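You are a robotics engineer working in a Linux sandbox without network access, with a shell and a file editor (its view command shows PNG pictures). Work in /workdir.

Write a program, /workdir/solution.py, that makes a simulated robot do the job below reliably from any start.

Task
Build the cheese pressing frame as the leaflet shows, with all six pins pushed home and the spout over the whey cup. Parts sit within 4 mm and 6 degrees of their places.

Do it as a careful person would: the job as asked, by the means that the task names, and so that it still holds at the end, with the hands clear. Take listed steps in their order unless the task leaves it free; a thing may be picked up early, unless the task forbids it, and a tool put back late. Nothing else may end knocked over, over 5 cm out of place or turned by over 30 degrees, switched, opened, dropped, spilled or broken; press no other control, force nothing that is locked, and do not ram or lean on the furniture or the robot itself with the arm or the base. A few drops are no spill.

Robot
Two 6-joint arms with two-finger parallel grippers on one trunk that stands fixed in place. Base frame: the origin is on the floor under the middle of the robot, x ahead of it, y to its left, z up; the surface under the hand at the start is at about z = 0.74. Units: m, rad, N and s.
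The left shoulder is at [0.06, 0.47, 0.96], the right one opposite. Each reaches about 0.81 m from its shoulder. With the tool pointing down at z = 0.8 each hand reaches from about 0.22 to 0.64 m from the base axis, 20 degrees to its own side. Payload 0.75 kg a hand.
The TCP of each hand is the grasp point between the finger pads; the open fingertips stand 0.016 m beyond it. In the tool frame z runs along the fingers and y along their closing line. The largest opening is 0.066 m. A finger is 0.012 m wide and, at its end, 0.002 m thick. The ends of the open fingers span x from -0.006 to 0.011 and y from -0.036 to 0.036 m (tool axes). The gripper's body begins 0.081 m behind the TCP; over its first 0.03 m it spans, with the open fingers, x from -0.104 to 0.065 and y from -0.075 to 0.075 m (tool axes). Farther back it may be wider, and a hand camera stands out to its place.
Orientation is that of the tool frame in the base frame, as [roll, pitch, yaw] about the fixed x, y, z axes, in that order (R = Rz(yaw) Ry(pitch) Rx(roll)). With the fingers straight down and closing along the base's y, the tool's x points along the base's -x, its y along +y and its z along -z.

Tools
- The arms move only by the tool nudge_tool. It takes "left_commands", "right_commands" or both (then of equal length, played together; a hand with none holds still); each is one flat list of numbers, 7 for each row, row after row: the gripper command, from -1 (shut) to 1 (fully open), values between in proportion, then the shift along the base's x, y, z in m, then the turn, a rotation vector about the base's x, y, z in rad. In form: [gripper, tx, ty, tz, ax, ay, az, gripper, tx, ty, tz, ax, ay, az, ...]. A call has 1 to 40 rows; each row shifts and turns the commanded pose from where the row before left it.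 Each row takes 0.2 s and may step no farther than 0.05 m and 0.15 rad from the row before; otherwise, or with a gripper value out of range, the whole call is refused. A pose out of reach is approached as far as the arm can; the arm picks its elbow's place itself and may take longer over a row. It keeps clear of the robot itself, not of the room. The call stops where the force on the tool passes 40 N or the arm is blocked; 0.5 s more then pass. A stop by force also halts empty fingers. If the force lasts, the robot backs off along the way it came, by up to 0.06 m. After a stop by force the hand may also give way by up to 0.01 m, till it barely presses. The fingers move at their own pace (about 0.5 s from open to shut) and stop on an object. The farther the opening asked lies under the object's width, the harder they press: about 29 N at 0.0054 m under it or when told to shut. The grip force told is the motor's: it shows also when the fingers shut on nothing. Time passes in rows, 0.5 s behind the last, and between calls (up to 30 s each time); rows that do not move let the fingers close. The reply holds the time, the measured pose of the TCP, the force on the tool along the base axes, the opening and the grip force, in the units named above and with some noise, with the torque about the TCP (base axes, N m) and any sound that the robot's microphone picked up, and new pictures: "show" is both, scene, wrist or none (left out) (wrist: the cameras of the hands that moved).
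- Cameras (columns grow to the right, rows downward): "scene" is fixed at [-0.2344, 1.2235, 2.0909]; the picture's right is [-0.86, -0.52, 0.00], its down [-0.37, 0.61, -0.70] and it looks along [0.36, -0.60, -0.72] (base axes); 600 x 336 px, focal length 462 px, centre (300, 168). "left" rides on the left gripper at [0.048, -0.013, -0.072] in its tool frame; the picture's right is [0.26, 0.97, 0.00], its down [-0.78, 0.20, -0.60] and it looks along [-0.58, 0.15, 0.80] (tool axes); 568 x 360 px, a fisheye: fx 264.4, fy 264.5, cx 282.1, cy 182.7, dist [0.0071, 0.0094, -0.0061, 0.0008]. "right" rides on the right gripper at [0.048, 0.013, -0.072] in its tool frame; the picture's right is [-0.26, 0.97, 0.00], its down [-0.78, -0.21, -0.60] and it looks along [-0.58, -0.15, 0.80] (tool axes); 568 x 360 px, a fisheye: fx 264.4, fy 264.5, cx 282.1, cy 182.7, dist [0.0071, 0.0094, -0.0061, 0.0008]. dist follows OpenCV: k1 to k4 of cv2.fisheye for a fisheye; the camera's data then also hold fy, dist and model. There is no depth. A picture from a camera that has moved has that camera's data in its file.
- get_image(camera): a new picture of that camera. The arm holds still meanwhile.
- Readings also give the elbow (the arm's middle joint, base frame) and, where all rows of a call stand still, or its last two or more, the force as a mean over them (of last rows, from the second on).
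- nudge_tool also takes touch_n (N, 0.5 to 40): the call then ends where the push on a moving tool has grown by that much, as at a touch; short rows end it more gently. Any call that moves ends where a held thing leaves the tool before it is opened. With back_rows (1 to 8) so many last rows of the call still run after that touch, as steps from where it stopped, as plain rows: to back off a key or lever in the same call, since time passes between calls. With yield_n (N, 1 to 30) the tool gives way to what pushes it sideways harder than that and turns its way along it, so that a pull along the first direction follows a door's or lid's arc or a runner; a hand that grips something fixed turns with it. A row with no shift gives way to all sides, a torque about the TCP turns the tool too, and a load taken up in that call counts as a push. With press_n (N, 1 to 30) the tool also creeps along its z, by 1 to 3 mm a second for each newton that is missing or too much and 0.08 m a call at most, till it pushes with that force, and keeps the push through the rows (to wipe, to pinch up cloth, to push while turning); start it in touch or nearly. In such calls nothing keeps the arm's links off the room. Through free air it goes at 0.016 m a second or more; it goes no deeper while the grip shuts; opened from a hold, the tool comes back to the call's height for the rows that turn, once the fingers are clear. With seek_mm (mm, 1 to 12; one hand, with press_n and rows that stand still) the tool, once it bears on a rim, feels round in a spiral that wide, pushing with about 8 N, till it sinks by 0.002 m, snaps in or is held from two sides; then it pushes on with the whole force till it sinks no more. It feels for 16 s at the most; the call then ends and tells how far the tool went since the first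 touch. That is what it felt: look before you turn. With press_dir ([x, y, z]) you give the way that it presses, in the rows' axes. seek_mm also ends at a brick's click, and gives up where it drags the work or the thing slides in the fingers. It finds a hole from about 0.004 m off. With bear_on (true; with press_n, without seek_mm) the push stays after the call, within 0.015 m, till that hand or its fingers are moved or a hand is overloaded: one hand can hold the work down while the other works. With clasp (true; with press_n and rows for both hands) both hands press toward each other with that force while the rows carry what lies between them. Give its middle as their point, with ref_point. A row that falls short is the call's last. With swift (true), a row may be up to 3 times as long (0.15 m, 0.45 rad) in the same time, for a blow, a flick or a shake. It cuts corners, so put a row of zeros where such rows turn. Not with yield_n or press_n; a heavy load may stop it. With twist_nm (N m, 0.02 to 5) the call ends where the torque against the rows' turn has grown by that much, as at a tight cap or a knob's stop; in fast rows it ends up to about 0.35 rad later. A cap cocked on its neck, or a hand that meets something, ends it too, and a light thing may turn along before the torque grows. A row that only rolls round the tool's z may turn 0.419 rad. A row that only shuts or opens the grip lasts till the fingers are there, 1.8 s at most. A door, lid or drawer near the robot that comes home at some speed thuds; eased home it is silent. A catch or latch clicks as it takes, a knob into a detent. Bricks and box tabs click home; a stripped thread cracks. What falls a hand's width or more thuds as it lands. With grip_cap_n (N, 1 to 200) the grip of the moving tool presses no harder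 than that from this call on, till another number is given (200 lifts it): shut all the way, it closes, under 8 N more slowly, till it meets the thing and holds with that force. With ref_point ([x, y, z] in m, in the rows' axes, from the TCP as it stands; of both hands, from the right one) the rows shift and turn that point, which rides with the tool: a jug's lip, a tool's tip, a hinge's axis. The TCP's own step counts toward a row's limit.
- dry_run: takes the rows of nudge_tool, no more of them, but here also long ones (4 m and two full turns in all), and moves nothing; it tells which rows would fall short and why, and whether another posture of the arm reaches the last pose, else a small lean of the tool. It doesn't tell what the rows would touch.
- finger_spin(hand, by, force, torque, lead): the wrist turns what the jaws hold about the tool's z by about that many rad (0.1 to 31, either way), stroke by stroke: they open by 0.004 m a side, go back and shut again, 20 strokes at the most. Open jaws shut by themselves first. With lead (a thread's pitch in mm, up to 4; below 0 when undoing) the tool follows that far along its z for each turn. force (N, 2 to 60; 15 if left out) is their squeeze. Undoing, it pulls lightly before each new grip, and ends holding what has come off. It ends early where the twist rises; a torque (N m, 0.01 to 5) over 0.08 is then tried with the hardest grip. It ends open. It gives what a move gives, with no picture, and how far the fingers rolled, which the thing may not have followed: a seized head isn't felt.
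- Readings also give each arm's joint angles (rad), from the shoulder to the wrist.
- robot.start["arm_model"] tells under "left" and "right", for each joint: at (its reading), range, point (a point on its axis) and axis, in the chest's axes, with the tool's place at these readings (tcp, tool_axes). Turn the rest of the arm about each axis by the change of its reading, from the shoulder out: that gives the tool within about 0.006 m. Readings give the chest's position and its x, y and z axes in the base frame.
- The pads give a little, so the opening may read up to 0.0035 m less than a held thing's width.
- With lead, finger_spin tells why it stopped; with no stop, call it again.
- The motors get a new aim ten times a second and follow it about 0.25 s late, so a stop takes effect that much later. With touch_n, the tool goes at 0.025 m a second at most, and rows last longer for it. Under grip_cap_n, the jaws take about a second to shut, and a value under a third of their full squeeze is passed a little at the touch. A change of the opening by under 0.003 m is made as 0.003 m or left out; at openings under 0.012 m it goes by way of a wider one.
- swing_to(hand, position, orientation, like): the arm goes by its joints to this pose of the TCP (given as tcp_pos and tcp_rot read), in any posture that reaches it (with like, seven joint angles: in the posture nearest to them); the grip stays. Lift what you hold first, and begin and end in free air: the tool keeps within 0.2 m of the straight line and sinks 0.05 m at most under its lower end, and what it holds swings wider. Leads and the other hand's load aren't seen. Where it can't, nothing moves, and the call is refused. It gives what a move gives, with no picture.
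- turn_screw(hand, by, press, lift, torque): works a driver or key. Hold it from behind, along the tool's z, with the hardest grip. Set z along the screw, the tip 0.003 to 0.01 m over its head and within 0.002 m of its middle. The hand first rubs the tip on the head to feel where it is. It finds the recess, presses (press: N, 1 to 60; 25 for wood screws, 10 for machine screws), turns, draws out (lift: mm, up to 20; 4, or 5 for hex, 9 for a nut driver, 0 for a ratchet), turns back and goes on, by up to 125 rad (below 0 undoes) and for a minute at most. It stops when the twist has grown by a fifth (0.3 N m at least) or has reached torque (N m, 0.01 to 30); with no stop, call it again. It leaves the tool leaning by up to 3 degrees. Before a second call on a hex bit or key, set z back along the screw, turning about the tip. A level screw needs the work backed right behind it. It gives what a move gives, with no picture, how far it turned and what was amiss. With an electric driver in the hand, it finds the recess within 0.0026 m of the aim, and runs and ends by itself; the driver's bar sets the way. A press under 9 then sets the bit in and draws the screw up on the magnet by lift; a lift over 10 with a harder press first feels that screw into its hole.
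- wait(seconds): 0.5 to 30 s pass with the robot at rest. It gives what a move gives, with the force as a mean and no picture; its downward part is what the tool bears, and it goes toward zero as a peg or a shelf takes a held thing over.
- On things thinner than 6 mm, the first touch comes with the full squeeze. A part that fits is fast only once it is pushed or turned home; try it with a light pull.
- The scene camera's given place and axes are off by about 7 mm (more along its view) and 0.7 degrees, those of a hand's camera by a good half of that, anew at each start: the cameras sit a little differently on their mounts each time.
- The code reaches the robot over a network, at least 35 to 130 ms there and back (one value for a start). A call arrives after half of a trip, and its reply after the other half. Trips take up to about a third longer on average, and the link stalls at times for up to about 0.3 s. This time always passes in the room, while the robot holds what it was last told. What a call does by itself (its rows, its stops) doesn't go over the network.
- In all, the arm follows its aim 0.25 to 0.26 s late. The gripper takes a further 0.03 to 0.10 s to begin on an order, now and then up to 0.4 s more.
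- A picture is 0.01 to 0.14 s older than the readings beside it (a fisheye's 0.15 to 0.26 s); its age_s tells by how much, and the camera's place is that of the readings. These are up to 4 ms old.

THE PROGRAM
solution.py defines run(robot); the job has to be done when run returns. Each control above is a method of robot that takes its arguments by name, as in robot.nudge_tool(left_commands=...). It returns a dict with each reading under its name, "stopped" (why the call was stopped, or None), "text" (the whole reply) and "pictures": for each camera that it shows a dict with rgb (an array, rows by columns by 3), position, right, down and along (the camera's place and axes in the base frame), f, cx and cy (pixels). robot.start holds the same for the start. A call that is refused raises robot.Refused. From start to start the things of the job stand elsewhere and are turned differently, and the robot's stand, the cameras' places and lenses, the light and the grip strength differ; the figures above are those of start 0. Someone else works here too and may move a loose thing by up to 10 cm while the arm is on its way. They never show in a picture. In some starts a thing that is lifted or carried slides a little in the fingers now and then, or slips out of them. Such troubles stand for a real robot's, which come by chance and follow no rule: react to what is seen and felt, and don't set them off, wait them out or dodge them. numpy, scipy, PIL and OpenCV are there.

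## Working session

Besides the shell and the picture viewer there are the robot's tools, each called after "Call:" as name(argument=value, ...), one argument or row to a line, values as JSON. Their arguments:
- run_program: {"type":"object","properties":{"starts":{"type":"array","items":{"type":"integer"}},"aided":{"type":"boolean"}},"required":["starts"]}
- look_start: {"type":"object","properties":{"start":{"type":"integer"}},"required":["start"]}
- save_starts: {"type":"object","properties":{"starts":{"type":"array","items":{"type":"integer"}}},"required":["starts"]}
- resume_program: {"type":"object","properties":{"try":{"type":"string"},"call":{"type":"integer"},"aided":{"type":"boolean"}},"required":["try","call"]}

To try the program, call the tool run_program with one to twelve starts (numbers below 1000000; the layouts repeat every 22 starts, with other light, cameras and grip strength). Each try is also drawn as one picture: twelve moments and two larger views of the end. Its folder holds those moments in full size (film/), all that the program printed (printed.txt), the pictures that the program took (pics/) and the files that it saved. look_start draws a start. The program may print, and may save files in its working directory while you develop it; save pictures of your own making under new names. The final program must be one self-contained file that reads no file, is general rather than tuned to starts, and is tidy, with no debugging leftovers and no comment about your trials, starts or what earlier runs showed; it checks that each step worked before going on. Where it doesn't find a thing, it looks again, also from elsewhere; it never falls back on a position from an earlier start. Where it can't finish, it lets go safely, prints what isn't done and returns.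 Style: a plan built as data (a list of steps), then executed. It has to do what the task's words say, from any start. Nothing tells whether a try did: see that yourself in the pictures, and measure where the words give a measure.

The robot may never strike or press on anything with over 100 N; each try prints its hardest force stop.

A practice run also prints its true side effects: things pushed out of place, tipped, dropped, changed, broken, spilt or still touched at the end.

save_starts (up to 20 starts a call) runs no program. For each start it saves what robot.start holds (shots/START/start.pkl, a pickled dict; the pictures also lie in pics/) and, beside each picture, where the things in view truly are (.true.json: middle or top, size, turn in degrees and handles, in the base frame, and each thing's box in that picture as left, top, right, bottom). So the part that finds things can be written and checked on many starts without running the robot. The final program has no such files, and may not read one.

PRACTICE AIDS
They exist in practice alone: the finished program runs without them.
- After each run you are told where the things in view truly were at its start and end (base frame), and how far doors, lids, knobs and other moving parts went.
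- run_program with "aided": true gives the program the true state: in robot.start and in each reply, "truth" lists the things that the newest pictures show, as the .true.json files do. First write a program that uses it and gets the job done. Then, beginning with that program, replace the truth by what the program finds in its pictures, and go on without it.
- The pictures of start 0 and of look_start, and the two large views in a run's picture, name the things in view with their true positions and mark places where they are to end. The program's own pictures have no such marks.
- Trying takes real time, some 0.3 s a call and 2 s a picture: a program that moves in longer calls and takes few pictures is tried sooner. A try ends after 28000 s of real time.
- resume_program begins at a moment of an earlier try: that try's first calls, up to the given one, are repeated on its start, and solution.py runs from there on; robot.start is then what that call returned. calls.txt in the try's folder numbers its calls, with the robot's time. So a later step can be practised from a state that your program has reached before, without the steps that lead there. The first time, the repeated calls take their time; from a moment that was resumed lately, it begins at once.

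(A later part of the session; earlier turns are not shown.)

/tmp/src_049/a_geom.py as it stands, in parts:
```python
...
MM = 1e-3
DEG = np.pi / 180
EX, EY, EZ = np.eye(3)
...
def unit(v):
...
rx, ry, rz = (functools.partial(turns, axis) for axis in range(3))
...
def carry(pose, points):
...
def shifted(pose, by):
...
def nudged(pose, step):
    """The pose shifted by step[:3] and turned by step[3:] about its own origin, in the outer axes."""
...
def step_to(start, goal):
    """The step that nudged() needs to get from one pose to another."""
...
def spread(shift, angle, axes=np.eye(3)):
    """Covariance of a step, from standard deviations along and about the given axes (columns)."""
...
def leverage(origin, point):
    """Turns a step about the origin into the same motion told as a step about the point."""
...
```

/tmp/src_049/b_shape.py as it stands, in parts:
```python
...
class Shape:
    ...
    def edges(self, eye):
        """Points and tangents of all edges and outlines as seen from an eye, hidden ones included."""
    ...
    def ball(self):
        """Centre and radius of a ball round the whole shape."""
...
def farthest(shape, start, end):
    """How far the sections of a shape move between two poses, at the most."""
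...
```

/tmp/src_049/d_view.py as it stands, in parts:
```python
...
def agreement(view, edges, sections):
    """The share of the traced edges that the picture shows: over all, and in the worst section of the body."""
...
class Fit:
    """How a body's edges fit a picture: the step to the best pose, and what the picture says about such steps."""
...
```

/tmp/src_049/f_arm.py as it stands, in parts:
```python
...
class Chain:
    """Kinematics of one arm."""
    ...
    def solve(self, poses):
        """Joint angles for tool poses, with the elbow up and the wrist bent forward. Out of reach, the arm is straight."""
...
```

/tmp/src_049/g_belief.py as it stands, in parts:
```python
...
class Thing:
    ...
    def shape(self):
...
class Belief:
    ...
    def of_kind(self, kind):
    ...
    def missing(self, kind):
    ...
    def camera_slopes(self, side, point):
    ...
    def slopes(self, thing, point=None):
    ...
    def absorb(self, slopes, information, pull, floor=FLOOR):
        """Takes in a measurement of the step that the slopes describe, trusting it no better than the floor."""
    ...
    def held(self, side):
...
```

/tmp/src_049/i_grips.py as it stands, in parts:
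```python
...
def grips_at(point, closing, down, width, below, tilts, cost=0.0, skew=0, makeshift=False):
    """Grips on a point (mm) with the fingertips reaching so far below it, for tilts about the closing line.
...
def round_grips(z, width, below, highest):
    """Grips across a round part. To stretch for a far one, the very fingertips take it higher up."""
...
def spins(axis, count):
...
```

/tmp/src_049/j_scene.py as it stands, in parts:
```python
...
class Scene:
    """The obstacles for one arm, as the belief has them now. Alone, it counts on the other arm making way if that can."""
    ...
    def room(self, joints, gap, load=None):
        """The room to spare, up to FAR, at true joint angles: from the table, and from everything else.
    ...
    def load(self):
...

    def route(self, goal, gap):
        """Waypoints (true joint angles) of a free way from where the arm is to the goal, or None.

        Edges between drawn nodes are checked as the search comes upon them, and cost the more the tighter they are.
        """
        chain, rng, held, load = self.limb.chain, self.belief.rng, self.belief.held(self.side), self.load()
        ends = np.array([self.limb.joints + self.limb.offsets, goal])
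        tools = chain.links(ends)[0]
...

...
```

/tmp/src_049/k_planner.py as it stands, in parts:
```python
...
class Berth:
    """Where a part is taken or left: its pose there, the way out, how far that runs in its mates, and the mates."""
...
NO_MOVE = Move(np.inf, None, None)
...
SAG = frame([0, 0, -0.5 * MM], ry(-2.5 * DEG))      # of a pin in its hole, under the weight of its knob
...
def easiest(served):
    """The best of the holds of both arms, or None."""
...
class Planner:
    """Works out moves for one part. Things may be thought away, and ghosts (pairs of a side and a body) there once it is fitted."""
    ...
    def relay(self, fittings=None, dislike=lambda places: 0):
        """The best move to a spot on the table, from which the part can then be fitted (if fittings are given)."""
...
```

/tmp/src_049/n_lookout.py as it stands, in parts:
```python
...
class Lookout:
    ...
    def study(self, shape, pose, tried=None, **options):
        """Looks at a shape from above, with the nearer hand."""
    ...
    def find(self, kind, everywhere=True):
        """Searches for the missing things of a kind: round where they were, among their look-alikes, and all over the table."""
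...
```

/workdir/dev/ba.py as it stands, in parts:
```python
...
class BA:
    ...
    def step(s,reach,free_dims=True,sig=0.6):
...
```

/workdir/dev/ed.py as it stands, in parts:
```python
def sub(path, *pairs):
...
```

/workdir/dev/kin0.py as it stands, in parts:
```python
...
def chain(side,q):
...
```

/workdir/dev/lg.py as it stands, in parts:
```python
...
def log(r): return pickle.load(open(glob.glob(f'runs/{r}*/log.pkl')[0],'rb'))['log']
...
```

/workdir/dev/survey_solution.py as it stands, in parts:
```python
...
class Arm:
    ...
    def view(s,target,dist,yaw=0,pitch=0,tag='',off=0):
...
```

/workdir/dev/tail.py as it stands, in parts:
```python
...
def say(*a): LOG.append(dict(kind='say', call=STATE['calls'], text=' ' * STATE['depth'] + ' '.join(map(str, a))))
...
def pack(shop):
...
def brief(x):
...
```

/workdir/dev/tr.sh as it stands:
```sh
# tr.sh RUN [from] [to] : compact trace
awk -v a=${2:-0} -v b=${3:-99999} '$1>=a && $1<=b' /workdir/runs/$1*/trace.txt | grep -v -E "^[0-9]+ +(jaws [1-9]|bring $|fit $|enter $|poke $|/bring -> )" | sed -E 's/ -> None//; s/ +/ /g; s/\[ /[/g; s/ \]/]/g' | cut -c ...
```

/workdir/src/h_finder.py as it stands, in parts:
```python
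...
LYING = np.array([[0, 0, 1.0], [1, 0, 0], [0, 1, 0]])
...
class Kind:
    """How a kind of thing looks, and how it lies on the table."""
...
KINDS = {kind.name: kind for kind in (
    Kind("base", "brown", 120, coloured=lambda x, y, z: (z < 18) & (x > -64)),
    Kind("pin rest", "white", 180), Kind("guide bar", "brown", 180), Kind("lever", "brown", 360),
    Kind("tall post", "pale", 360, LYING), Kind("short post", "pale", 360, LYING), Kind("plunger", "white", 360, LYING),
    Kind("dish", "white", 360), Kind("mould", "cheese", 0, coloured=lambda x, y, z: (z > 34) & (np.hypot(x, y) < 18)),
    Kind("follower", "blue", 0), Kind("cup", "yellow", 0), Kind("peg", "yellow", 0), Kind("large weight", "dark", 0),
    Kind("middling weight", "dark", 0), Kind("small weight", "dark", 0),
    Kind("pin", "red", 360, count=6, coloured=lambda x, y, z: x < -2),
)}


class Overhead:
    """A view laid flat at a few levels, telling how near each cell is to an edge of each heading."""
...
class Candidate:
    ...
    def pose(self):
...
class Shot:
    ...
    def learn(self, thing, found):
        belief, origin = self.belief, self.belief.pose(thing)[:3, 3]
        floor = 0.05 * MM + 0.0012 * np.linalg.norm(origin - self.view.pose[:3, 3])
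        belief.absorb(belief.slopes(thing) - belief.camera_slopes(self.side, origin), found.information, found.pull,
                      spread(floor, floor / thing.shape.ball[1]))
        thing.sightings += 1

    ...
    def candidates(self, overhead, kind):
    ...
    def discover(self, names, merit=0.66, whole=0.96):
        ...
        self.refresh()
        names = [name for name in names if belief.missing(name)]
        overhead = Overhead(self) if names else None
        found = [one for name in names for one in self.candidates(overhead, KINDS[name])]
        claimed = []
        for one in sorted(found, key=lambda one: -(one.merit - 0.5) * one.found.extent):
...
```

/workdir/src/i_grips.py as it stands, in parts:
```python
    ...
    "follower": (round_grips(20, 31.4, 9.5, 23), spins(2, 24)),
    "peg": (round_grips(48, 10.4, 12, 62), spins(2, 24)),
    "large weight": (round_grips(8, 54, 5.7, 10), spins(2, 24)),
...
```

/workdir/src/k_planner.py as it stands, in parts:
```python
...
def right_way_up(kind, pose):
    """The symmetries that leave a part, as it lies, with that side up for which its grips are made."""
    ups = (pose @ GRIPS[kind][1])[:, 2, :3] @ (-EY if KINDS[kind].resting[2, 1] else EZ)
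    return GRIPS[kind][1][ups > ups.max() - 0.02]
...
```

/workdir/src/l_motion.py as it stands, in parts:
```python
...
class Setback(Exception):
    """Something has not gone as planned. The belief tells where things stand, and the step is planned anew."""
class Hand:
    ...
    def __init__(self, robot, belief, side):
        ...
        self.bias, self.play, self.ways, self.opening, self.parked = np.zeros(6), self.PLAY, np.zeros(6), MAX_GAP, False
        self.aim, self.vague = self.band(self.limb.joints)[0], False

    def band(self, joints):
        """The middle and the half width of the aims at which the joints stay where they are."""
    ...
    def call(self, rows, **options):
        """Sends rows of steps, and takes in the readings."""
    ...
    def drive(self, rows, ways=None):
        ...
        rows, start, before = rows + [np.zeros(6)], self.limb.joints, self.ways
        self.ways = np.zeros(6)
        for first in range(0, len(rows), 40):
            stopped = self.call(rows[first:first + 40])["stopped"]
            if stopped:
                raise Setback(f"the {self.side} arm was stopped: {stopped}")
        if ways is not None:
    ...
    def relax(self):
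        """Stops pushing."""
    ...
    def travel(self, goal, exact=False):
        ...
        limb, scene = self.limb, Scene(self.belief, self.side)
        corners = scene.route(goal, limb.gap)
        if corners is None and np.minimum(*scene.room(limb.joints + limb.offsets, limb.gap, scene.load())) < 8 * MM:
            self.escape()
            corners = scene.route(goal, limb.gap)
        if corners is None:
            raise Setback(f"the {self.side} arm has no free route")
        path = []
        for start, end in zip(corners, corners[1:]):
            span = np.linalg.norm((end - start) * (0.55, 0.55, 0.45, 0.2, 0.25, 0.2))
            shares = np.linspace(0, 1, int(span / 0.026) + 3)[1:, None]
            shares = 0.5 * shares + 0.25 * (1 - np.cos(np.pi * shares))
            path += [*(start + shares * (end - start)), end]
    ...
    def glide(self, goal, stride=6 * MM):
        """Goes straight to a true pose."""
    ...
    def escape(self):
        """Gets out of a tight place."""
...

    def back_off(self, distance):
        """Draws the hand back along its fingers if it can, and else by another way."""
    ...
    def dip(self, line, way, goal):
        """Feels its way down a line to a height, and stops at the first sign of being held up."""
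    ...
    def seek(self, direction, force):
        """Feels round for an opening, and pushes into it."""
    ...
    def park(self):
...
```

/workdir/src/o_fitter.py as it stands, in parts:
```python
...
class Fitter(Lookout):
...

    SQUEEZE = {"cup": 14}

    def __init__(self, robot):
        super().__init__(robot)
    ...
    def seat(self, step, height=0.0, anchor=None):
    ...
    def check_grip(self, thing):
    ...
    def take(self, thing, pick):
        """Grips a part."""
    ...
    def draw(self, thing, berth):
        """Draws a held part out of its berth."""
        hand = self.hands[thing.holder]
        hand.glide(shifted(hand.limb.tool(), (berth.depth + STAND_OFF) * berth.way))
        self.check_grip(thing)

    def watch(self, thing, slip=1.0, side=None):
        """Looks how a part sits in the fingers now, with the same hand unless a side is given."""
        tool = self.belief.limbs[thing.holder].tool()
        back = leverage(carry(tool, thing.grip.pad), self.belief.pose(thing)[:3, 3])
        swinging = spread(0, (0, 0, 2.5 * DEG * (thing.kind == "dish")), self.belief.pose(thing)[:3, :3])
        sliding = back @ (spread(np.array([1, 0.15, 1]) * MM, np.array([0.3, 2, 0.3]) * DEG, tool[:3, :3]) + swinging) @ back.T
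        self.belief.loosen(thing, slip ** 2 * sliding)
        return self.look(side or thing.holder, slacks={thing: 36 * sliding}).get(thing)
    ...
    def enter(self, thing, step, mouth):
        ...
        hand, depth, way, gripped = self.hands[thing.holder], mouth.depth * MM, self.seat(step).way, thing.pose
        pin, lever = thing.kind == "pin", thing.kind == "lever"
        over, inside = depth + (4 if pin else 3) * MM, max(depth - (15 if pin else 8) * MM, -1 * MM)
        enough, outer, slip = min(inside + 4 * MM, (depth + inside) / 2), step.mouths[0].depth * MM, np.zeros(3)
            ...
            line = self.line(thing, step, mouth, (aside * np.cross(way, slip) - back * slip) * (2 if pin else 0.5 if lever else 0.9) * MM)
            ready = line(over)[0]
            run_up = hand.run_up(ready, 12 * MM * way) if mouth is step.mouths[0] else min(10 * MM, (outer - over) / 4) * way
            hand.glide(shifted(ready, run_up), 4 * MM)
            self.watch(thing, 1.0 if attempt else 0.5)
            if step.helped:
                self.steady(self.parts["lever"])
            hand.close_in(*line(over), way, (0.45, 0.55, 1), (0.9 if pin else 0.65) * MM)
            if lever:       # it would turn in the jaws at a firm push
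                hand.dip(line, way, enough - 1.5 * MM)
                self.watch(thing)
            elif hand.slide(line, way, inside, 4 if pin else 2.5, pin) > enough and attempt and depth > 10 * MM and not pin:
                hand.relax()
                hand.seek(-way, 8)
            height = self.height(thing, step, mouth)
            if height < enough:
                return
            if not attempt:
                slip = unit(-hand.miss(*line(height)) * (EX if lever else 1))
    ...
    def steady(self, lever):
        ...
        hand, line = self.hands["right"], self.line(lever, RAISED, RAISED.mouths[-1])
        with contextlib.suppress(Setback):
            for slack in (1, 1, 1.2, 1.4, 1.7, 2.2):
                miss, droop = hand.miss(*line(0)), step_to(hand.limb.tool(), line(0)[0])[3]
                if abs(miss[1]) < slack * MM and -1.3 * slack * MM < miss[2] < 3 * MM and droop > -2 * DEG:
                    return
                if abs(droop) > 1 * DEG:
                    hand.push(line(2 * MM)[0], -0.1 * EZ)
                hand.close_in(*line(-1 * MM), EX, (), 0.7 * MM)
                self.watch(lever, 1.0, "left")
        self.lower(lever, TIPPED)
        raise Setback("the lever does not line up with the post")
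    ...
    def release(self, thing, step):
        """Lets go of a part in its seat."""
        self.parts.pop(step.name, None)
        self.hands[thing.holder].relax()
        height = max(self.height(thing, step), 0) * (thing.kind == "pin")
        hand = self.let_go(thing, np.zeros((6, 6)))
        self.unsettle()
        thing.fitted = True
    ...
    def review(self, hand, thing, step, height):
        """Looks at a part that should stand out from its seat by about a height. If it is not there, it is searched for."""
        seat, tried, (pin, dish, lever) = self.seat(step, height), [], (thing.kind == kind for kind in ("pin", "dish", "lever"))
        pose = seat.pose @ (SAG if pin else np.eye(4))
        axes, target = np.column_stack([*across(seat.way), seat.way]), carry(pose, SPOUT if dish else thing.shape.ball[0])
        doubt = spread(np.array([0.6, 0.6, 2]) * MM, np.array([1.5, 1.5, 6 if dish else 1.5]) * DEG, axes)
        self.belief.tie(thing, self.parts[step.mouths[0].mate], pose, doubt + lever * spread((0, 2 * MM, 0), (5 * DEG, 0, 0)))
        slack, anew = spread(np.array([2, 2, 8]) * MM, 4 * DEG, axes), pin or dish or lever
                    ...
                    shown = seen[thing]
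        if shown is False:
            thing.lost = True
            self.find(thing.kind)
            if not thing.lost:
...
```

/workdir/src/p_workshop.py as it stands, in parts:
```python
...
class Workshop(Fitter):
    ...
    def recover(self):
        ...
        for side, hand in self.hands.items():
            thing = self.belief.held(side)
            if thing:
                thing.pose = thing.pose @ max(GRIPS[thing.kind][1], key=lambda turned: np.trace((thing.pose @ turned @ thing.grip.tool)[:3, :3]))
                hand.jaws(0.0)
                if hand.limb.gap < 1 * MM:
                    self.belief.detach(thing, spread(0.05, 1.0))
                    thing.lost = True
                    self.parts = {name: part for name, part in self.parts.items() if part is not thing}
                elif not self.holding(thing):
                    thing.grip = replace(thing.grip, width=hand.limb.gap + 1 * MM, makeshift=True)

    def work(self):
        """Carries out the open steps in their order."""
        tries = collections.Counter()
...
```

```bash
cd /workdir; cp -r src /tmp/src_058; cat > /tmp/e.py <<'E'
import sys; sys.path.insert(0, 'dev')
from ed import sub
# heavy lift
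sub('src/j_scene.py',
'''    def route(self, goal, gap):
        """Waypoints (true joint angles) of a free way from where the arm is to the goal, or None.
''', '''    def route(self, start, goal, gap):
        """Waypoints of a free way between true joint angles, or None.
''',
"ends = np.array([self.limb.joints + self.limb.offsets, goal])", "ends = np.array([start, goal])")
sub('src/l_motion.py',
'''        self.aim, self.vague = self.band(self.limb.joints)[0], False
''', '''        self.aim, self.vague = self.band(self.limb.joints)[0], False
        self.via, self.wary = None, False       # a pose that the next journey starts with; whether the last one was stopped
''',
'''        self.ways = np.zeros(6)
        for first in range(0, len(rows), 40):
            stopped = self.call(rows[first:first + 40])["stopped"]
            if stopped:
''', '''        self.ways, self.via = np.zeros(6), None
        for first in range(0, len(rows), 40):
            stopped = self.wary = self.call(rows[first:first + 40])["stopped"]
            if stopped:
''',
'''        corners = scene.route(goal, limb.gap)
        if corners is None and np.minimum(*scene.room(limb.joints + limb.offsets, limb.gap, scene.load())) < 8 * MM:
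            self.escape()
            corners = scene.route(goal, limb.gap)
        if corners is None:
            raise Setback(f"the {self.side} arm has no free route")
        path = []
        for start, end in zip(corners, corners[1:]):
            span = np.linalg.norm((end - start) * (0.55, 0.55, 0.45, 0.2, 0.25, 0.2))
            shares = np.linspace(0, 1, int(span / 0.026) + 3)[1:, None]
''', '''        lead = [limb.joints + limb.offsets] + ([] if self.via is None else [limb.chain.solve(self.via)[0]])
        corners = scene.route(lead[-1], goal, limb.gap)
        if corners is None and np.minimum(*scene.room(lead[0], limb.gap, scene.load())) < 8 * MM:
            self.escape()
            lead = [limb.joints + limb.offsets]
            corners = scene.route(lead[-1], goal, limb.gap)
        if corners is None:
            raise Setback(f"the {self.side} arm has no free route")
        path, corners = [], [*lead[:-1], *corners]
        for start, end in zip(corners, corners[1:]):
            span = np.linalg.norm((end - start) * (0.55, 0.55, 0.45, 0.2, 0.25, 0.2))
            shares = np.linspace(0, 1, int(span / (0.006 if self.wary else 0.026)) + 3)[1:, None]
''')
sub('src/o_fitter.py',
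'''    SQUEEZE = {"cup": 14}
''', '''    SQUEEZE = {"cup": 14}
    HEAVY = ("mould", "large weight", "middling weight")
''',
'''        """Draws a held part out of its berth."""
        hand = self.hands[thing.holder]
        hand.glide(shifted(hand.limb.tool(), (berth.depth + STAND_OFF) * berth.way))
        self.check_grip(thing)
''', '''        """Draws a held part out of its berth.

        Stretched out under a heavy one, the shoulder may not get going again after a halt: that lift runs on into the journey.
        """
        hand, tool = self.hands[thing.holder], self.belief.limbs[thing.holder].tool()
        out = shifted(tool, (berth.depth + STAND_OFF) * berth.way)
        if thing.kind in self.HEAVY and np.linalg.norm((tool[:3, 3] - hand.limb.chain.shoulder)[:2]) > 0.63 and not berth.mates:
            hand.via = out
        else:
            hand.glide(out)
        self.check_grip(thing)
''',
'''        pin, lever = thing.kind == "pin", thing.kind == "lever"
        over,''', '''        pin, lever, bar = (thing.kind == kind for kind in ("pin", "lever", "guide bar"))
        over,''',
'''            ready = line(over)[0]
            run_up''', '''            ready = line(over)[0]
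            if bar and mouth is step.mouths[0]:     # it hides the posts until it is held aside
                hand.glide(shifted(ready, np.array([-45, 0, 14]) * MM))
                self.unsettle()
                self.watch(thing)
            run_up''',
'''            if lever:       # it would turn in the jaws at a firm push
                hand.dip(line, way, enough - 1.5 * MM)
                self.watch(thing)
            elif''', '''            if lever or bar:        # they would turn in the jaws at a firm push
                hand.dip(line, way, enough - 1.5 * MM)
            elif''',
'''                hand.seek(-way, 8)
            height = self.height(thing, step, mouth)
''', '''                hand.seek(-way, 8)
            if not pin:
                self.watch(thing)
            height = self.height(thing, step, mouth)
''')
E
python /tmp/e.py; grep -n "route(" src/*.py dev/*.py | cut -c1-120
```

```text
src/j_scene.py:112:    def route(self, start, goal, gap):
src/l_motion.py:90:        corners = scene.route(lead[-1], goal, limb.gap)
src/l_motion.py:94:            corners = scene.route(lead[-1], goal, limb.gap)
```

```bash
cd /workdir; sed -n 76,234p src/d_view.py; sed -n 88,112p src/a_geom.py; cat dev/lg.py
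```

```text
            self._chamfer = np.array(maps)
        return self._chamfer

    def edge_offsets(self, pixels, normals, reach):
        """Along each normal, the offset of the likeliest edge within about the reach, and its strength."""
        steps = np.arange(-np.ceil(2 * reach + 2), np.ceil(2 * reach + 2) + 0.25, 0.5)
        tangents = normals[:, ::-1] * [1, -1]
        profile = 0
        for aside in (-1.2, 0, 1.2):
            at = ((pixels + aside * tangents)[:, None] + steps[:, None] * normals[:, None]).astype(np.float32)
            profile = profile + cv2.remap(self.smooth, at[..., 0], at[..., 1], cv2.INTER_CUBIC,
                                          borderMode=cv2.BORDER_REPLICATE) / 3
        slope = np.linalg.norm(profile[:, 2:] - profile[:, :-2], axis=2)
        left, middle, right = slope[:, :-2], slope[:, 1:-1], slope[:, 2:]
        offsets = steps[2:-2] + 0.25 * np.clip((right - left) / (2 * middle - left - right + 1e-6), -1, 1)
        strength = np.where((middle >= left) & (middle > right), middle ** 2 / (middle ** 2 + 7.0 ** 2), 0)
        best = np.argmax(strength * np.sqrt(middle) * np.exp(-0.5 * (offsets / reach) ** 2), axis=1)
        index = np.arange(len(pixels))
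        return offsets[index, best], strength[index, best]


@dataclass(eq=False)
class Body:
    """A shape at a pose in the base frame."""
    shape: Shape
    pose: np.ndarray


@dataclass
class Trace:
    """The visible edges of a body in a view."""
    points: np.ndarray      # in the body's frame
    pixels: np.ndarray
    normals: np.ndarray
    slopes: np.ndarray      # pixel motion for a motion of the point in the base frame
    weights: np.ndarray

    def motion(self, world, origin):
        """Pixel motion for a step (shift and turn about the origin) of the points."""
        return np.concatenate([self.slopes, np.cross((world - origin)[:, None], self.slopes)], axis=2)


def visible(view, body, screens=()):
    """Points, tangents and pixels of the body's edges that nothing hides from the camera."""
    eye = view.pose[:3, 3]
    own_eye = carry(inverse(body.pose), eye)
    points, tangents = body.shape.edges(own_eye)
    pixels = view.project(carry(body.pose, points))
    keep = view.shows(pixels)
    keep[keep] = ~body.shape.hides(own_eye, points[keep])
    for screen in screens:
        if screen is not body and keep.any():
            to_screen = inverse(screen.pose)
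            keep[keep] = ~screen.shape.hides(carry(to_screen, eye), carry(to_screen @ body.pose, points[keep]), 0.1 * MM)
    return points[keep], tangents[keep], pixels[keep]


def trace(view, body, screens=()):
    points, tangents, pixels = visible(view, body, screens)
    world = carry(body.pose, points)
    slopes = np.stack([view.project(world + 1e-5 * axis) - pixels for axis in np.eye(3)], axis=2) / 1e-5
    along = np.einsum("nij,nj->ni", slopes, tangents @ body.pose[:3, :3].T)
    normals = unit(along[:, ::-1] * [1, -1])
    weights = np.minimum(np.linalg.norm(along, axis=1) * body.shape.spacing * MM / 3, 1)
    if len(points) > 1:
        i, j = cKDTree(pixels).query_pairs(4.0, output_type="ndarray").T
        apart = np.abs(((pixels[i] - pixels[j]) * normals[i]).sum(1))
        crowded = (np.abs((normals[i] * normals[j]).sum(1)) > 0.95) & (apart > 0.5) & (apart < 2.5)
        weights[np.union1d(i[crowded], j[crowded])] *= 0.25
    return Trace(points, pixels, normals, slopes, weights)


def search(view, edges, motion, cov, rng, tries=1500):
    """The step, drawn from a prior, that lays traced edges best onto those of the picture, and its score."""
    pick = rng.choice(len(edges.weights), min(220, len(edges.weights)), replace=False)
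    pixels, motion, weights = edges.pixels[pick], motion[pick], edges.weights[pick] + 0.05
    bins = np.rint(np.arctan2(*edges.normals[pick].T[::-1]) / np.pi * View.BINS).astype(int) % View.BINS
    chamfer = view.chamfer()
    metric = np.einsum("nia,nib->ab", motion, motion) / len(pick)
    precision = np.linalg.inv(cov)
    width = max(np.sqrt(np.trace(metric @ cov)) / 3.5, 1.0)
    steps = rng.standard_normal((tries, len(cov))) @ np.linalg.cholesky(cov).T * 1.3
    steps[0] = 0
    while True:
        at = np.rint(pixels + np.einsum("nia,ha->hni", motion, steps, optimize=True)).astype(int)
        columns, rows = np.clip(at[..., 0], 0, view.width - 1), np.clip(at[..., 1], 0, view.height - 1)
        close = np.where(view.free[rows, columns] > 0, np.exp(-0.5 * (chamfer[bins, rows, columns] / width) ** 2), 0.3)
        scores = close @ weights / weights.sum() - 0.004 * ((steps @ precision) * steps).sum(1)
        order = np.argsort(-scores)
        if width < 0.9:
            return steps[order[0]], scores[order[0]]
        best = steps[order[:tries // 40]]
        jitter = np.linalg.cholesky(np.linalg.inv(precision + 3 * metric / width ** 2))
        steps = np.vstack([best, best[rng.integers(len(best), size=tries // 2)]
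                           + rng.standard_normal((tries // 2, len(cov))) @ jitter.T])
        width *= 0.72


def measure(view, edges, reach):
    """Offsets of the picture's edges from the traced ones, with weights that shut out stray matches."""
    offsets, strength = view.edge_offsets(edges.pixels, edges.normals, reach)
    return offsets, edges.weights * strength / (1 + (offsets / (0.6 * reach)) ** 2) ** 2


def agreement(view, edges, sections):
    """The share of the traced edges that the picture shows: over all, and in the worst section of the body."""
    offsets, strength = view.edge_offsets(edges.pixels, edges.normals, 1.0)
    shown = edges.weights * strength * np.exp(-0.5 * offsets ** 2)
    section = np.linalg.norm(edges.points[:, None] - sections, axis=2).argmin(1)
    share = shown.sum() / edges.weights.sum()
    return share, ((np.bincount(section, shown) + 1.5 * share) / (np.bincount(section, edges.weights) + 1.5)).min()


@dataclass
class Fit:
    """How a body's edges fit a picture: the step to the best pose, and what the picture says about such steps."""
    step: np.ndarray
    information: np.ndarray
    pull: np.ndarray
    agreement: float
    weakest: float
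    extent: float


def in_the_way(view, body, bodies):
    """Those bodies that may stand between the camera and this one."""
    def cone(one):
        centre, radius = one.shape.ball
        ray = carry(one.pose, centre) - view.pose[:3, 3]
        length = np.linalg.norm(ray)
        return ray / length, np.arcsin(radius / length) if radius < length else np.pi, length - radius, length + radius

    ray, angle, _, far = cone(body)
    cones = [(other, *cone(other)) for other in bodies if other is not body]
    return [other for other, way, wide, near, _ in cones if near < far and np.arccos(np.clip(way @ ray, -1, 1)) < angle + wide]


def fit(view, body, prior, bodies, rng, doubt=None):
    """Fits a body whose pose has the given covariance. The search for it spans the doubt, if that is given."""
    screens = in_the_way(view, body, bodies)
    edges = trace(view, body, screens)
    if edges.weights.sum() < 4:
        return None
    doubt = prior if doubt is None else doubt
    motion = edges.motion(carry(body.pose, edges.points), body.pose[:3, 3])
    blur = np.sqrt(np.einsum("nia,ab,nib->", motion, doubt, motion) / len(motion))
    step = search(view, edges, motion, doubt, rng, 3000 if blur > 15 else 1200)[0] if blur > 1.2 else np.zeros(6)
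    precision = np.linalg.inv(prior)
    for reach in (2.5, 2.0, 1.5, 1.2, 1.2):
        pose = nudged(body.pose, step)
        edges = trace(view, Body(body.shape, pose), screens)
        if edges.weights.sum() < 4:
            return None
        offsets, weights = measure(view, edges, reach)
        slopes = np.einsum("ni,nia->na", edges.normals, edges.motion(carry(pose, edges.points), pose[:3, 3]))
        weighted = slopes.T * weights / 0.9 ** 2
        information, pull = weighted @ slopes, weighted @ (offsets + slopes @ step)
        step = np.linalg.solve(information + precision, pull)
    return Fit(step, information, pull, *agreement(view, edges, body.shape.sections), edges.weights.sum())
    """The step that nudged() needs to get from one pose to another."""
    return np.concatenate([goal[:3, 3] - start[:3, 3], turn_of(goal[:3, :3] @ start[:3, :3].T)])


def spread(shift, angle, axes=np.eye(3)):
    """Covariance of a step, from standard deviations along and about the given axes (columns)."""
    cov = np.zeros((6, 6))
    cov[:3, :3] = axes @ np.diag(np.broadcast_to(shift, 3) ** 2) @ axes.T
    cov[3:, 3:] = axes @ np.diag(np.broadcast_to(angle, 3) ** 2) @ axes.T
    return cov


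def leverage(origin, point):
    """Turns a step about the origin into the same motion told as a step about the point."""
    matrix = np.eye(6)
    matrix[:3, 3:] = np.cross(np.eye(3), point - origin).T
    return matrix


def both(rotation):
    """A rotation that acts on the shift and on the turn of a step."""
    return np.kron(np.eye(2), rotation)


def across(axis):
from core import *
import glob,zlib,types
os.chdir('/workdir')
def log(r): return pickle.load(open(glob.glob(f'runs/{r}*/log.pkl')[0],'rb'))['log']
def pic(L,c):
    p=dict(next(e for e in L if e['kind']=='get_image' and e['call']==c)['pic']); p['rgb']=cv2.imdecode(p['rgb'],1); return p
def snap(L,c): return next(e for e in L if e['kind']=='snap' and e['call']==c)
def overlay(L,c,scale=1,crop=None,lines=True,focus=None,size=(240,180),gamma=0.85):
    s=snap(L,c); v=View(pic(L,c)); v.pose=s['camera']
    B=[Body(SHAPES[k],p) for k,p,r,h in s['things']]; H=[Body(finger_shape(g),t) for t,g in s['tools'].values()]
    if focus is not None:
        k,p,*_=next((t for t in s['things'] if t[3]),None) if focus[0]=='held' else min((t for t in s['things'] if t[0]==focus[0]),key=lambda t:np.linalg.norm(t[1][:3,3]-v.pose[:3,3]))
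        px=v.project(carry(p,np.array(focus[1])*MM)); crop=(px[0]-size[0]/2,px[1]-size[1]/2,*size)
    return np.ascontiguousarray(draw(v,B+H if lines else [],B+H,scale=scale,crop=crop,gamma=gamma))
def belief_at(L,c):
    g={}; exec(open('dev/tail.py').read().split('def brief')[0],globals())
    st=dict(L[0]['start']); st['pictures']={s:dict(rgb=np.zeros((8,8,3)),f=1,cx=0,cy=0,position=[0,0,0],right=EX,down=EY,along=EZ) for s in SIDES}
    shop=Workshop(types.SimpleNamespace(start=st)); unpack(shop,snap(L,c)['before'] if not isinstance(c,bytes) else c); return shop
if __name__=='__main__':
    # lg.py RUN calls... [s=scale] [raw] [f=kind:x,y,z] [w=W,H]
    L=log(sys.argv[1]); o=dict(a.split('=') for a in sys.argv[2:] if '=' in a); C=[int(a) for a in sys.argv[2:] if a.isdigit()]
    f=o.get('f'); f=f and (f.split(':')[0].replace('_',' '),eval(f.split(':')[1]) if ':' in f else (0,0,0))
    ims=[overlay(L,c,float(o.get('s',2 if f else 1)),lines=l,focus=f,size=eval(o.get('w','240,180'))) for l in ((False,) if 'raw' in sys.argv else (False,True) if 'both' in sys.argv else (True,)) for c in C]
    sheet(ims,'v/a.png',int(o.get('c',min(len(ims),len(C) if 'both' in sys.argv and len(C)>1 else 3 if f else 2))),C*2)
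def shop_at(r,c):
    d=pickle.load(open(glob.glob(f'runs/{r}*/log.pkl')[0],'rb')); return belief_at(d['log'],d['ck'][c])
```

```bash
cd /workdir; cat > /tmp/e.py <<'E'
import sys; sys.path.insert(0, 'dev')
from ed import sub
sub('src/d_view.py', '''    extent: float

''', '''    extent: float
    middle: np.ndarray      # of the edges in sight, in the body's frame

''', '''    return Fit(step, information, pull, *agreement(view, edges, body.shape.sections), edges.weights.sum())''',
'''    extent = edges.weights.sum()
    return Fit(step, information, pull, *agreement(view, edges, body.shape.sections), extent, edges.weights @ edges.points / extent)''')
sub('src/h_finder.py', '''        belief, origin = self.belief, self.belief.pose(thing)[:3, 3]
        floor = 0.05 * MM + 0.0012 * np.linalg.norm(origin - self.view.pose[:3, 3])
        belief.absorb(belief.slopes(thing) - belief.camera_slopes(self.side, origin), found.information, found.pull,
                      spread(floor, floor / thing.shape.ball[1]))
''', '''        belief, pose = self.belief, self.belief.pose(thing)
        origin, middle = pose[:3, 3], carry(pose, found.middle)
        floor, back = 0.05 * MM + 0.0012 * np.linalg.norm(middle - self.view.pose[:3, 3]), leverage(middle, origin)
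        belief.absorb(belief.slopes(thing) - belief.camera_slopes(self.side, origin), found.information, found.pull,
                      back @ spread(floor, floor / thing.shape.ball[1]) @ back.T)
''',
'''    Kind("pin", "red", 360, count=6, coloured=lambda x, y, z: x < -2),
)}
''', '''    Kind("pin", "red", 360, count=6, coloured=lambda x, y, z: x < -2),
)}
TOPPLED = Kind("peg", "yellow", 360, ry(8.9 * DEG) @ LYING)
''',
'''        names = [name for name in names if belief.missing(name)]
        overhead = Overhead(self) if names else None
        found = [one for name in names for one in self.candidates(overhead, KINDS[name])]
''', '''        kinds = [kind for kind in (*KINDS.values(), TOPPLED) if kind.name in names and belief.missing(kind.name)]
        overhead = Overhead(self) if kinds else None
        found = [one for kind in kinds for one in self.candidates(overhead, kind)]
''')
sub('src/k_planner.py', "@ (-EY if KINDS[kind].resting[2, 1] else EZ)", "@ (-EY if abs(pose[2, 2]) < 0.5 else EZ)")
sub('src/i_grips.py', '''    "peg": (round_grips(48, 10.4, 12, 62), spins(2, 24)),''',
'''    "peg": ([*round_grips(48, 10.4, 12, 62), *grips_at((0, 0, 52), EX, EY, 10.4, 6, {-40: 1.3, -30: 1.4, -18: 1.6, 0: 2})], spins(2, 24)),''')
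sub('src/o_fitter.py', '''        self.parts.pop(step.name, None)
        self.hands[thing.holder].relax()
''', '''        self.parts.pop(step.name, None)
        self.hands[thing.holder].relax()
        if thing.kind != "pin":
            self.watch(thing)
''',
'''        pose = seat.pose @ (SAG if pin else np.eye(4))
        axes,''', '''        pose, left, mate = seat.pose @ (SAG if pin else np.eye(4)), thing.pose, self.parts[step.mouths[0].mate]
        axes,''',
'''self.belief.tie(thing, self.parts[step.mouths[0].mate], pose, doubt + lever''', '''self.belief.tie(thing, mate, pose, doubt + lever''',
'''        if shown is False:
            thing.lost = True
''', '''        if shown is False and farthest(thing.shape, left, pose) > 4 * MM:
            self.belief.tie(thing, mate, left, doubt)
            if self.study(thing.shape, left, slacks={thing: 2 * slack}).get(thing):
                return True
            self.belief.tie(thing, mate, pose, doubt)
        if shown is False:
            thing.lost = True
''',
'''If it is not there, it is searched for."""''', '''

        If it is not there, it is looked for where it was let go of, and then on the table.
        """''')
sub('src/o_fitter.py', "by about a height. \n", "by about a height.\n")
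sub('src/p_workshop.py', '''            with contextlib.suppress(Setback):
                thing = self.belief.held(side)
                if thing:
                    move = Planner(self.belief, thing).relay() if thing not in self.parts.values() else NO_MOVE
                    if move.spot:
                        self.put(thing, move.spot)
                    else:
                        self.let_go(thing, np.zeros((6, 6)))
                hand.park()
''', '''            thing = self.belief.held(side)
            with contextlib.suppress(Setback):
                spot = thing in self.loose() and Planner(self.belief, thing).relay().spot
                if spot:
                    self.put(thing, spot)
            with contextlib.suppress(Setback):
                if self.belief.held(side):
                    hand.sink()
            with contextlib.suppress(Setback):
                if self.belief.held(side):
                    self.let_go(thing, np.zeros((6, 6)))
                hand.park()
''')
sub('src/l_motion.py', '''    def back_off(self, distance):''', '''    def sink(self):
        """Goes straight down for as long as there is room."""
        scene, poses = Scene(self.belief, self.side), [shifted(self.limb.tool(), -drop * EZ) for drop in np.arange(0, 0.5, 3 * MM)]
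        room = np.minimum(*scene.room(self.limb.chain.solve(poses), self.limb.gap, scene.load()))
        self.glide(poses[np.argmax(room < 0)])

    def back_off(self, distance):''')
E
python /tmp/e.py; grep -n "farthest" -A3 src/b_shape.py; sed -n '/def review/,$p' src/o_fitter.py
```

```text
158:def farthest(shape, start, end):
159-    """How far the sections of a shape move between two poses, at the most."""
160-    return np.linalg.norm(carry(end, shape.sections) - carry(start, shape.sections), axis=1).max()
    def review(self, hand, thing, step, height):
        """Looks at a part that should stand out from its seat by about a height.

        If it is not there, it is looked for where it was let go of, and then on the table.
        """
        seat, tried, (pin, dish, lever) = self.seat(step, height), [], (thing.kind == kind for kind in ("pin", "dish", "lever"))
        pose, left, mate = seat.pose @ (SAG if pin else np.eye(4)), thing.pose, self.parts[step.mouths[0].mate]
        axes, target = np.column_stack([*across(seat.way), seat.way]), carry(pose, SPOUT if dish else thing.shape.ball[0])
        doubt = spread(np.array([0.6, 0.6, 2]) * MM, np.array([1.5, 1.5, 6 if dish else 1.5]) * DEG, axes)
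        self.belief.tie(thing, mate, pose, doubt + lever * spread((0, 2 * MM, 0), (5 * DEG, 0, 0)))
        slack, anew = spread(np.array([2, 2, 8]) * MM, 4 * DEG, axes), pin or dish or lever
        shown = None if anew else self.look(hand.side, slacks={thing: slack}).get(thing)
        for count in range(2 + anew):
            if not shown or not pin and 1 < self.flaw(thing, step) < 2:
                side, axis, within = self.outlook(hand, thing)
                seen = self.inspect(side, target, 0.15 + thing.shape.ball[1], within, tried, axis, slacks={thing: (1 + count) * slack})
                if not shown and seen.get(thing) is not None:
                    shown = seen[thing]
        if shown is False and farthest(thing.shape, left, pose) > 4 * MM:
            self.belief.tie(thing, mate, left, doubt)
            if self.study(thing.shape, left, slacks={thing: 2 * slack}).get(thing):
                return True
            self.belief.tie(thing, mate, pose, doubt)
        if shown is False:
            thing.lost = True
            self.find(thing.kind)
            if not thing.lost:
                raise Setback(f"the {thing.kind} has dropped out of its place")
            thing.lost = False
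            print(f"{step.name}: it does not show clearly in its place, and lies nowhere else")
        return shown
```

```bash
cd /workdir; python - <<'E'
import pickle
print(list(pickle.load(open('runs/052_start60/log.pkl','rb'))['ck']))
E
cat > dev/x61.py <<'E'
def work(self):
    b = self.belief; w = b.of_kind('large weight')[0]; hand = self.hands['right']
    move = Planner(b, w).relay(None, lambda p: 10 * np.abs(np.linalg.norm(p[:, :2] - [0.06, -0.47], axis=1) - 0.45)); say(brief(move))
    self.take(w, move.pick); self.draw(w, Berth(w.pose)); self.watch(w); self.put(w, move.spot)
    CK[STATE['calls']] = pack(self); print('weight put at', STATE['calls'])
    p = b.of_kind('peg')[0]; pick = easiest(Planner(b, p).picks); self.take(p, pick); self.draw(p, Berth(p.pose)); hand = self.hands[pick.side]
    hand.glide(shifted(hand.limb.tool(), 0.015 * EZ)); hand.call([np.zeros(6)]); hand.opening = 0.03
    hand.call([np.array([0.0, 0.0, 0.01, 0, 0, 0]), np.array([-0.01, 0.01, 0.01, 0, 0, 0])] + [np.zeros(6)]); hand.aim = hand.band(hand.limb.joints)[0]
    self.recover(); self.find('peg'); CK[STATE['calls']] = pack(self); print('peg', STATE['calls'], p.lost, p.pose[:3, 2], p.pose[:3, 3] * 1e3)
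    move = Planner(b, p).relay(); say(brief(move))
    self.take(p, move.pick); self.draw(p, Berth(p.pose)); self.watch(p); self.put(p, move.spot)
    raise Until
Workshop.work = work
E
python dev/build.py extra=dev/x61.py resume=052:$(python -c "
import pickle
print(min(pickle.load(open('runs/052_start60/log.pkl','rb'))['ck']))")
```

```text
[52, 64, 78]
```

Call:
resume_program(
  try="052_start60",
  call=52,
)

```text
start 60: the program ran to its end; ended at 173 s after 12 calls; force stops 1, the hardest at 40 N; side effects: wj weight0 is still touched; picture: runs/059_start60/film.png
truly, at the start (base frame, m): tall post middle [0.621, 0.541, 0.753], turned 80.0 degrees; short post middle [0.506, 0.423, 0.753], turned 66.0 degrees; spouted dish middle [0.575, -0.033, 0.754], turned 0.0 degrees; baby cheese mould middle [0.677, -0.286, 0.77], turned 79.0 degrees; blue follower middle [0.294, 0.149, 0.755], turned 179.0 degrees; guide bar middle [0.663, 0.286, 0.749], turned 92.0 degrees; forked plunger middle [0.29, 0.566, 0.75], turned -109.0 degrees; press lever middle [0.594, 0.202, 0.751], turned -85.0 degrees; weight peg middle [0.462, -0.214, 0.78], turned -88.0 degrees; knobbed pin middle [0.294, 0.232, 0.748], turned 21.0 degrees; knobbed pin middle [0.313, 0.301, 0.748], turned -120.0 degrees; knobbed pin middle [0.464, -0.032, 0.748], turned -157.0 degrees; knobbed pin middle [0.339, -0.285, 0.748], turned 124.0 degrees; knobbed pin middle [0.473, -0.276, 0.748], turned 71.0 degrees; knobbed pin middle [0.606, -0.212, 0.748], turned -75.0 degrees; large iron weight middle [0.683, -0.104, 0.748], turned 3.0 degrees
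truly, at the end (base frame, m): tall post middle [0.621, 0.541, 0.753], turned 80.0 degrees; short post middle [0.506, 0.423, 0.753], turned 66.0 degrees; spouted dish middle [0.575, -0.033, 0.754], turned 0.0 degrees; baby cheese mould middle [0.677, -0.286, 0.77], turned 79.0 degrees; blue follower middle [0.294, 0.149, 0.755], turned 179.0 degrees; guide bar middle [0.663, 0.286, 0.749], turned 92.0 degrees; forked plunger middle [0.29, 0.566, 0.75], turned -109.0 degrees; press lever middle [0.594, 0.202, 0.751], turned -85.0 degrees; weight peg middle [0.462, -0.214, 0.78], turned -88.0 degrees; knobbed pin middle [0.294, 0.232, 0.748], turned 21.0 degrees; knobbed pin middle [0.313, 0.301, 0.748], turned -120.0 degrees; knobbed pin middle [0.464, -0.032, 0.748], turned -157.0 degrees; knobbed pin middle [0.339, -0.285, 0.748], turned 124.0 degrees; knobbed pin middle [0.473, -0.276, 0.748], turned 71.0 degrees; knobbed pin middle [0.606, -0.212, 0.748], turned -75.0 degrees; large iron weight middle [0.65, -0.123, 0.748], turned -6.0 degrees
elf, rows, ways); e.update(q1=self.limb.joints.copy(), centre1=self.bias + e['aim'] - self.aim, bias=self.bias.copy(), call=STATE['calls']); LOG.append(e)
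    ~~~~~~^^^^^^^^^^^^^^^^^^
  File "solution.py", line 1992, in drive
    raise Setback(f"the {self.side} arm was stopped: {stopped}")
<run_path>.Setback: the right arm was stopped: stopped in row 11 (right hand): the force on the tool passed its limit at 40 N (the readings are from after the stop); the commanded pose is now the measured one

calls 64 pics 3 real 19 s, in calls 18 s;
```

```bash
cd /workdir/dev; bash tr.sh 059; cat > /tmp/a.py <<'E'
import sys; sys.path.insert(0,'/workdir/dev')
from lg import *
np.set_printoptions(precision=3, suppress=True, linewidth=200)
L = log(sys.argv[1]); C = int(sys.argv[2])
ch=Chain('right',np.array([0,0,.96]))
for e in L:
    if e['kind']=='drive' and e['call']<C: aim=e['aim']; q=e['q1']
    if e['kind']=='nudge_tool' and e['call']==C:
        print(aim, q)
        rows=np.array(e['kw']['right_commands']).reshape(-1,7)[:,1:]
        p=ch.pose(aim)
        for r in rows[:14]:
            p=nudged(p,r); print(ch.solve(p)[0], p[:3,3])
        print(e['r']['right_joint angles'])
E
python /tmp/a.py 059 64
```

```text
52 move large weight 3.5 via [49. -34.5 74.]
52 take large weight right c1.1+0.7 w54 gap66 z[0 68 -73] x[0 -73 -68] at[0 -6 20]
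54 travel_to err[1.9 1.1 2.1 0.1 -0.1 0.]
55 look r 4 dtool [0.2 -0.3 -0.3]
57 glide err[-0.2 0.8 2.3 -0.1 -0.4 0.1]
58 look r 2 dtool [0.3 -0.1 -0.2]
59 glide err[-0. -1.6 -0.2 0.2 0.2 -0.]
60 steer err[-0.1 0.7 -0.6 0.3 0.2 -0.1]
61 steer err[-0.2 -0.1 -0.4 0.2 0.3 0.]
62 jaws 0.0m 53.4
63 look r 2 held:True dtool [0.4 -0.1 0.2] dheld [0.4 -0.2 -0.5 0.2 0.1 -0.1]
63 put large weight [49. -34.5 74.]
64 travel_to !! Setback('the right arm was stopped: stopped in row 11 (right hand): the force on the tool passed its limit at 40 N (the readings are from after the st
64 /bring !! Setback('the right arm was stopped: stopped in row 11 (right hand): the force on the tool passed its limit at 40 N (the readings are from after the st
64 /put !! Setback('the right arm was stopped: stopped in row 11 (right hand): the force on the tool passed its limit at 40 N (the readings are from after the st
[ 0.53   1.191  0.726  0.009  0.451 -0.037] [ 0.532  1.196  0.75   0.014  0.447 -0.04 ]
[ 0.533  1.136  0.75   0.001  0.458 -0.028] [ 0.685 -0.102  0.8  ]
[ 0.533  1.114  0.758 -0.     0.472 -0.027] [ 0.685 -0.102  0.811]
[ 0.533  1.099  0.764 -0.001  0.482 -0.026] [ 0.684 -0.102  0.818]
[ 0.533  1.099  0.764 -0.001  0.482 -0.026] [ 0.684 -0.102  0.818]
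[ 0.537  1.084  0.782 -0.015  0.491  0.005] [ 0.68  -0.102  0.819]
[ 0.54   1.067  0.804 -0.032  0.502  0.043] [ 0.677 -0.104  0.821]
[ 0.543  1.046  0.83  -0.051  0.515  0.086] [ 0.672 -0.106  0.823]
[ 0.547  1.023  0.86  -0.074  0.529  0.136] [ 0.667 -0.109  0.825]
[ 0.55   0.997  0.893 -0.099  0.545  0.192] [ 0.661 -0.113  0.827]
[ 0.555  0.969  0.929 -0.126  0.563  0.252] [ 0.655 -0.117  0.83 ]
[ 0.559  0.939  0.967 -0.155  0.582  0.316] [ 0.648 -0.122  0.833]
[ 0.564  0.907  1.007 -0.185  0.601  0.383] [ 0.64  -0.128  0.837]
[ 0.569  0.875  1.048 -0.216  0.622  0.452] [ 0.632 -0.134  0.841]
[ 0.574  0.842  1.09  -0.248  0.642  0.522] [ 0.624 -0.14   0.844]
[0.552, 1.082, 0.0, 0.918, -0.105, 0.534, 0.194]
```

```bash
cd /workdir; cat > /tmp/x.py <<'E'
def run(robot):
    ch = Chain('right', np.array([0, 0, .96]))
    q = np.array([0.53, 1.191, 0.726, 0.009, 0.451, -0.037]); q0 = np.array([0.532, 1.196, 0.75, 0.014, 0.447, -0.04]); home = q.copy()
    def go(path, tag=''):
        nonlocal q
        rows = []
        for a in path: rows.append(step_to(ch.pose(q), ch.pose(a))); q = a
        r = robot.nudge_tool(right_commands=[float(v) for row in rows for v in (-1, *row)]); last = np.delete(r['right_joint angles'], 2)
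        if tag: print(tag, last[[1, 2, 4]], 'aim', q[[1, 2]].round(3), r['right_tcp_pos'], r['right_wrist_force'], (r['stopped'] or '')[:18])
        if r['stopped']: q = last.copy()
    p0 = ch.pose(q0); inward = unit((ch.shoulder - p0[:3, 3]) * (1, 1, 0))
    top = ch.solve(shifted(p0, 0.09 * inward + 0.05 * EZ))[0] + [0, -0.045, -0.01, 0, 0, 0]
    mid = ch.solve(shifted(p0, 0.015 * EZ))[0] + [0, -0.045, -0.02, 0, 0, 0]
    for n in (36, 24, 14, 36, 24, 14):
        go([*np.linspace(home, mid, 5)[1:], *np.linspace(mid, top, n + 1)[1:]], f'haul{n}')
        go([q] * 10)
        go(np.linspace(q, q + [0, -0.15, 0, 0, 0.1, 0], 7)[1:], '  restart')
        go([*np.linspace(q, mid + [0, 0.04, 0.02, 0, 0, 0], 14)[1:], *np.linspace(mid + [0, 0.04, 0.02, 0, 0, 0], home, 6)[1:]]); go([home] * 10, '  back')
E
cat src/a_geom.py src/f_arm.py /tmp/x.py > solution.py
```

```text
(no output)
```

Call:
resume_program(
  try="059_start60",
  call=63,
)

```text
start 60: the program ran to its end; ended at 254 s after 30 calls; force stops 11, the hardest at 40 N; side effects: wj weight0 is still touched; picture: runs/060_start60/film.png
truly, at the start (base frame, m): tall post middle [0.621, 0.541, 0.753], turned 80.0 degrees; short post middle [0.506, 0.423, 0.753], turned 66.0 degrees; spouted dish middle [0.575, -0.033, 0.754], turned 0.0 degrees; baby cheese mould middle [0.677, -0.286, 0.77], turned 79.0 degrees; blue follower middle [0.294, 0.149, 0.755], turned 179.0 degrees; guide bar middle [0.663, 0.286, 0.749], turned 92.0 degrees; forked plunger middle [0.29, 0.566, 0.75], turned -109.0 degrees; press lever middle [0.594, 0.202, 0.751], turned -85.0 degrees; weight peg middle [0.462, -0.214, 0.78], turned -88.0 degrees; knobbed pin middle [0.294, 0.232, 0.748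], turned 21.0 degrees; knobbed pin middle [0.313, 0.301, 0.748], turned -120.0 degrees; knobbed pin middle [0.464, -0.032, 0.748], turned -157.0 degrees; knobbed pin middle [0.339, -0.285, 0.748], turned 124.0 degrees; knobbed pin middle [0.473, -0.276, 0.748], turned 71.0 degrees; knobbed pin middle [0.606, -0.212, 0.748], turned -75.0 degrees; large iron weight middle [0.683, -0.104, 0.748], turned 3.0 degrees
truly, at the end (base frame, m): tall post middle [0.621, 0.541, 0.753], turned 80.0 degrees; short post middle [0.506, 0.423, 0.753], turned 66.0 degrees; spouted dish middle [0.575, -0.033, 0.754], turned 0.0 degrees; baby cheese mould middle [0.677, -0.286, 0.77], turned 79.0 degrees; blue follower middle [0.294, 0.149, 0.755], turned 179.0 degrees; guide bar middle [0.663, 0.286, 0.749], turned 92.0 degrees; forked plunger middle [0.29, 0.566, 0.75], turned -109.0 degrees; press lever middle [0.594, 0.202, 0.751], turned -85.0 degrees; weight peg middle [0.462, -0.214, 0.78], turned -88.0 degrees; knobbed pin middle [0.294, 0.232, 0.748], turned 21.0 degrees; knobbed pin middle [0.313, 0.301, 0.748], turned -120.0 degrees; knobbed pin middle [0.464, -0.032, 0.748], turned -157.0 degrees; knobbed pin middle [0.339, -0.285, 0.748], turned 124.0 degrees; large iron weight middle [0.689, -0.103, 0.761], turned -3.0 degrees; middling iron weight middle [0.483, -0.089, 0.748], turned -104.0 degrees; small iron weight middle [0.557, -0.201, 0.748], turned 72.0 degrees
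haul36 [0.963 1.21  0.271] aim [0.72  1.443] [0.624, -0.1356, 0.7593] [-10.3, -5.2, 0.6] stopped in row 29 
  restart [0.859 1.201 0.372] aim [0.813 1.21 ] [0.6291, -0.1334, 0.8186] [0.8, 0.4, -7.2] 
  back [1.211 0.693 0.468] aim [1.191 0.726] [0.6843, -0.103, 0.7676] [-6.6, -3.0, 0.1] 
haul24 [1.201 0.733 0.466] aim [0.72  1.443] [0.678, -0.1067, 0.7598] [-12.5, -6.4, 0.7] stopped in row 7 (
  restart [1.201 0.7   0.564] aim [1.051 0.733] [0.6726, -0.1103, 0.7606] [4.9, 3.0, -3.5] stopped in row 6 (
  back [1.187 0.742 0.452] aim [1.191 0.726] [0.6804, -0.1063, 0.7672] [-9.8, -6.2, 0.4] 
haul14 [1.176 0.778 0.454] aim [0.72  1.443] [0.6732, -0.1091, 0.7591] [-12.5, -7.7, 0.7] stopped in row 7 (
  restart [1.169 0.763 0.546] aim [1.026 0.778] [0.6652, -0.1127, 0.7586] [1.6, 0.9, -1.4] stopped in row 6 (
  back [1.185 0.74  0.447] aim [1.191 0.726] [0.682, -0.1057, 0.7703] [-8.3, -3.9, 0.4] 
haul36 [1.18  0.778 0.447] aim [0.72  1.443] [0.6736, -0.1087, 0.7581] [-8.1, -5.2, 1.3] stopped in row 8 (
  restart [1.169 0.759 0.548] aim [1.03  0.778] [0.6665, -0.1134, 0.7601] [0.5, 0.8, -0.2] stopped in row 6 (
  back [1.187 0.733 0.459] aim [1.191 0.726] [0.6809, -0.1048, 0.7704] [-11.6, -6.4, 1.1] 
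haul24 [1.182 0.771 0.463] aim [0.72  1.443] [0.6732, -0.1095, 0.7582] [-11.6, -7.3, 0.9] stopped in row 8 (
  restart [1.168 0.735 0.576] aim [1.032 0.771] [0.6692, -0.1129, 0.7675] [-3.4, -3.2, -2.2] stopped in row 6 (
  back [1.19  0.728 0.456] aim [1.191 0.726] [0.6831, -0.1055, 0.7713] [-12.1, -6.8, 1.1] 
haul14 [1.18  0.777 0.449] aim [0.72  1.443] [0.6741, -0.1088, 0.759] [-12.1, -6.2, 0.2] stopped in row 7 (
  restart [1.175 0.749 0.555] aim [1.03  0.777] [0.6673, -0.1127, 0.7602] [-0.8, -0.7, 0.0] stopped in row 6 (
  back [1.19  0.726 0.457] aim [1.191 0.726] [0.6822, -0.104, 0.7706] [-11.7, -6.0, 0.8]
```

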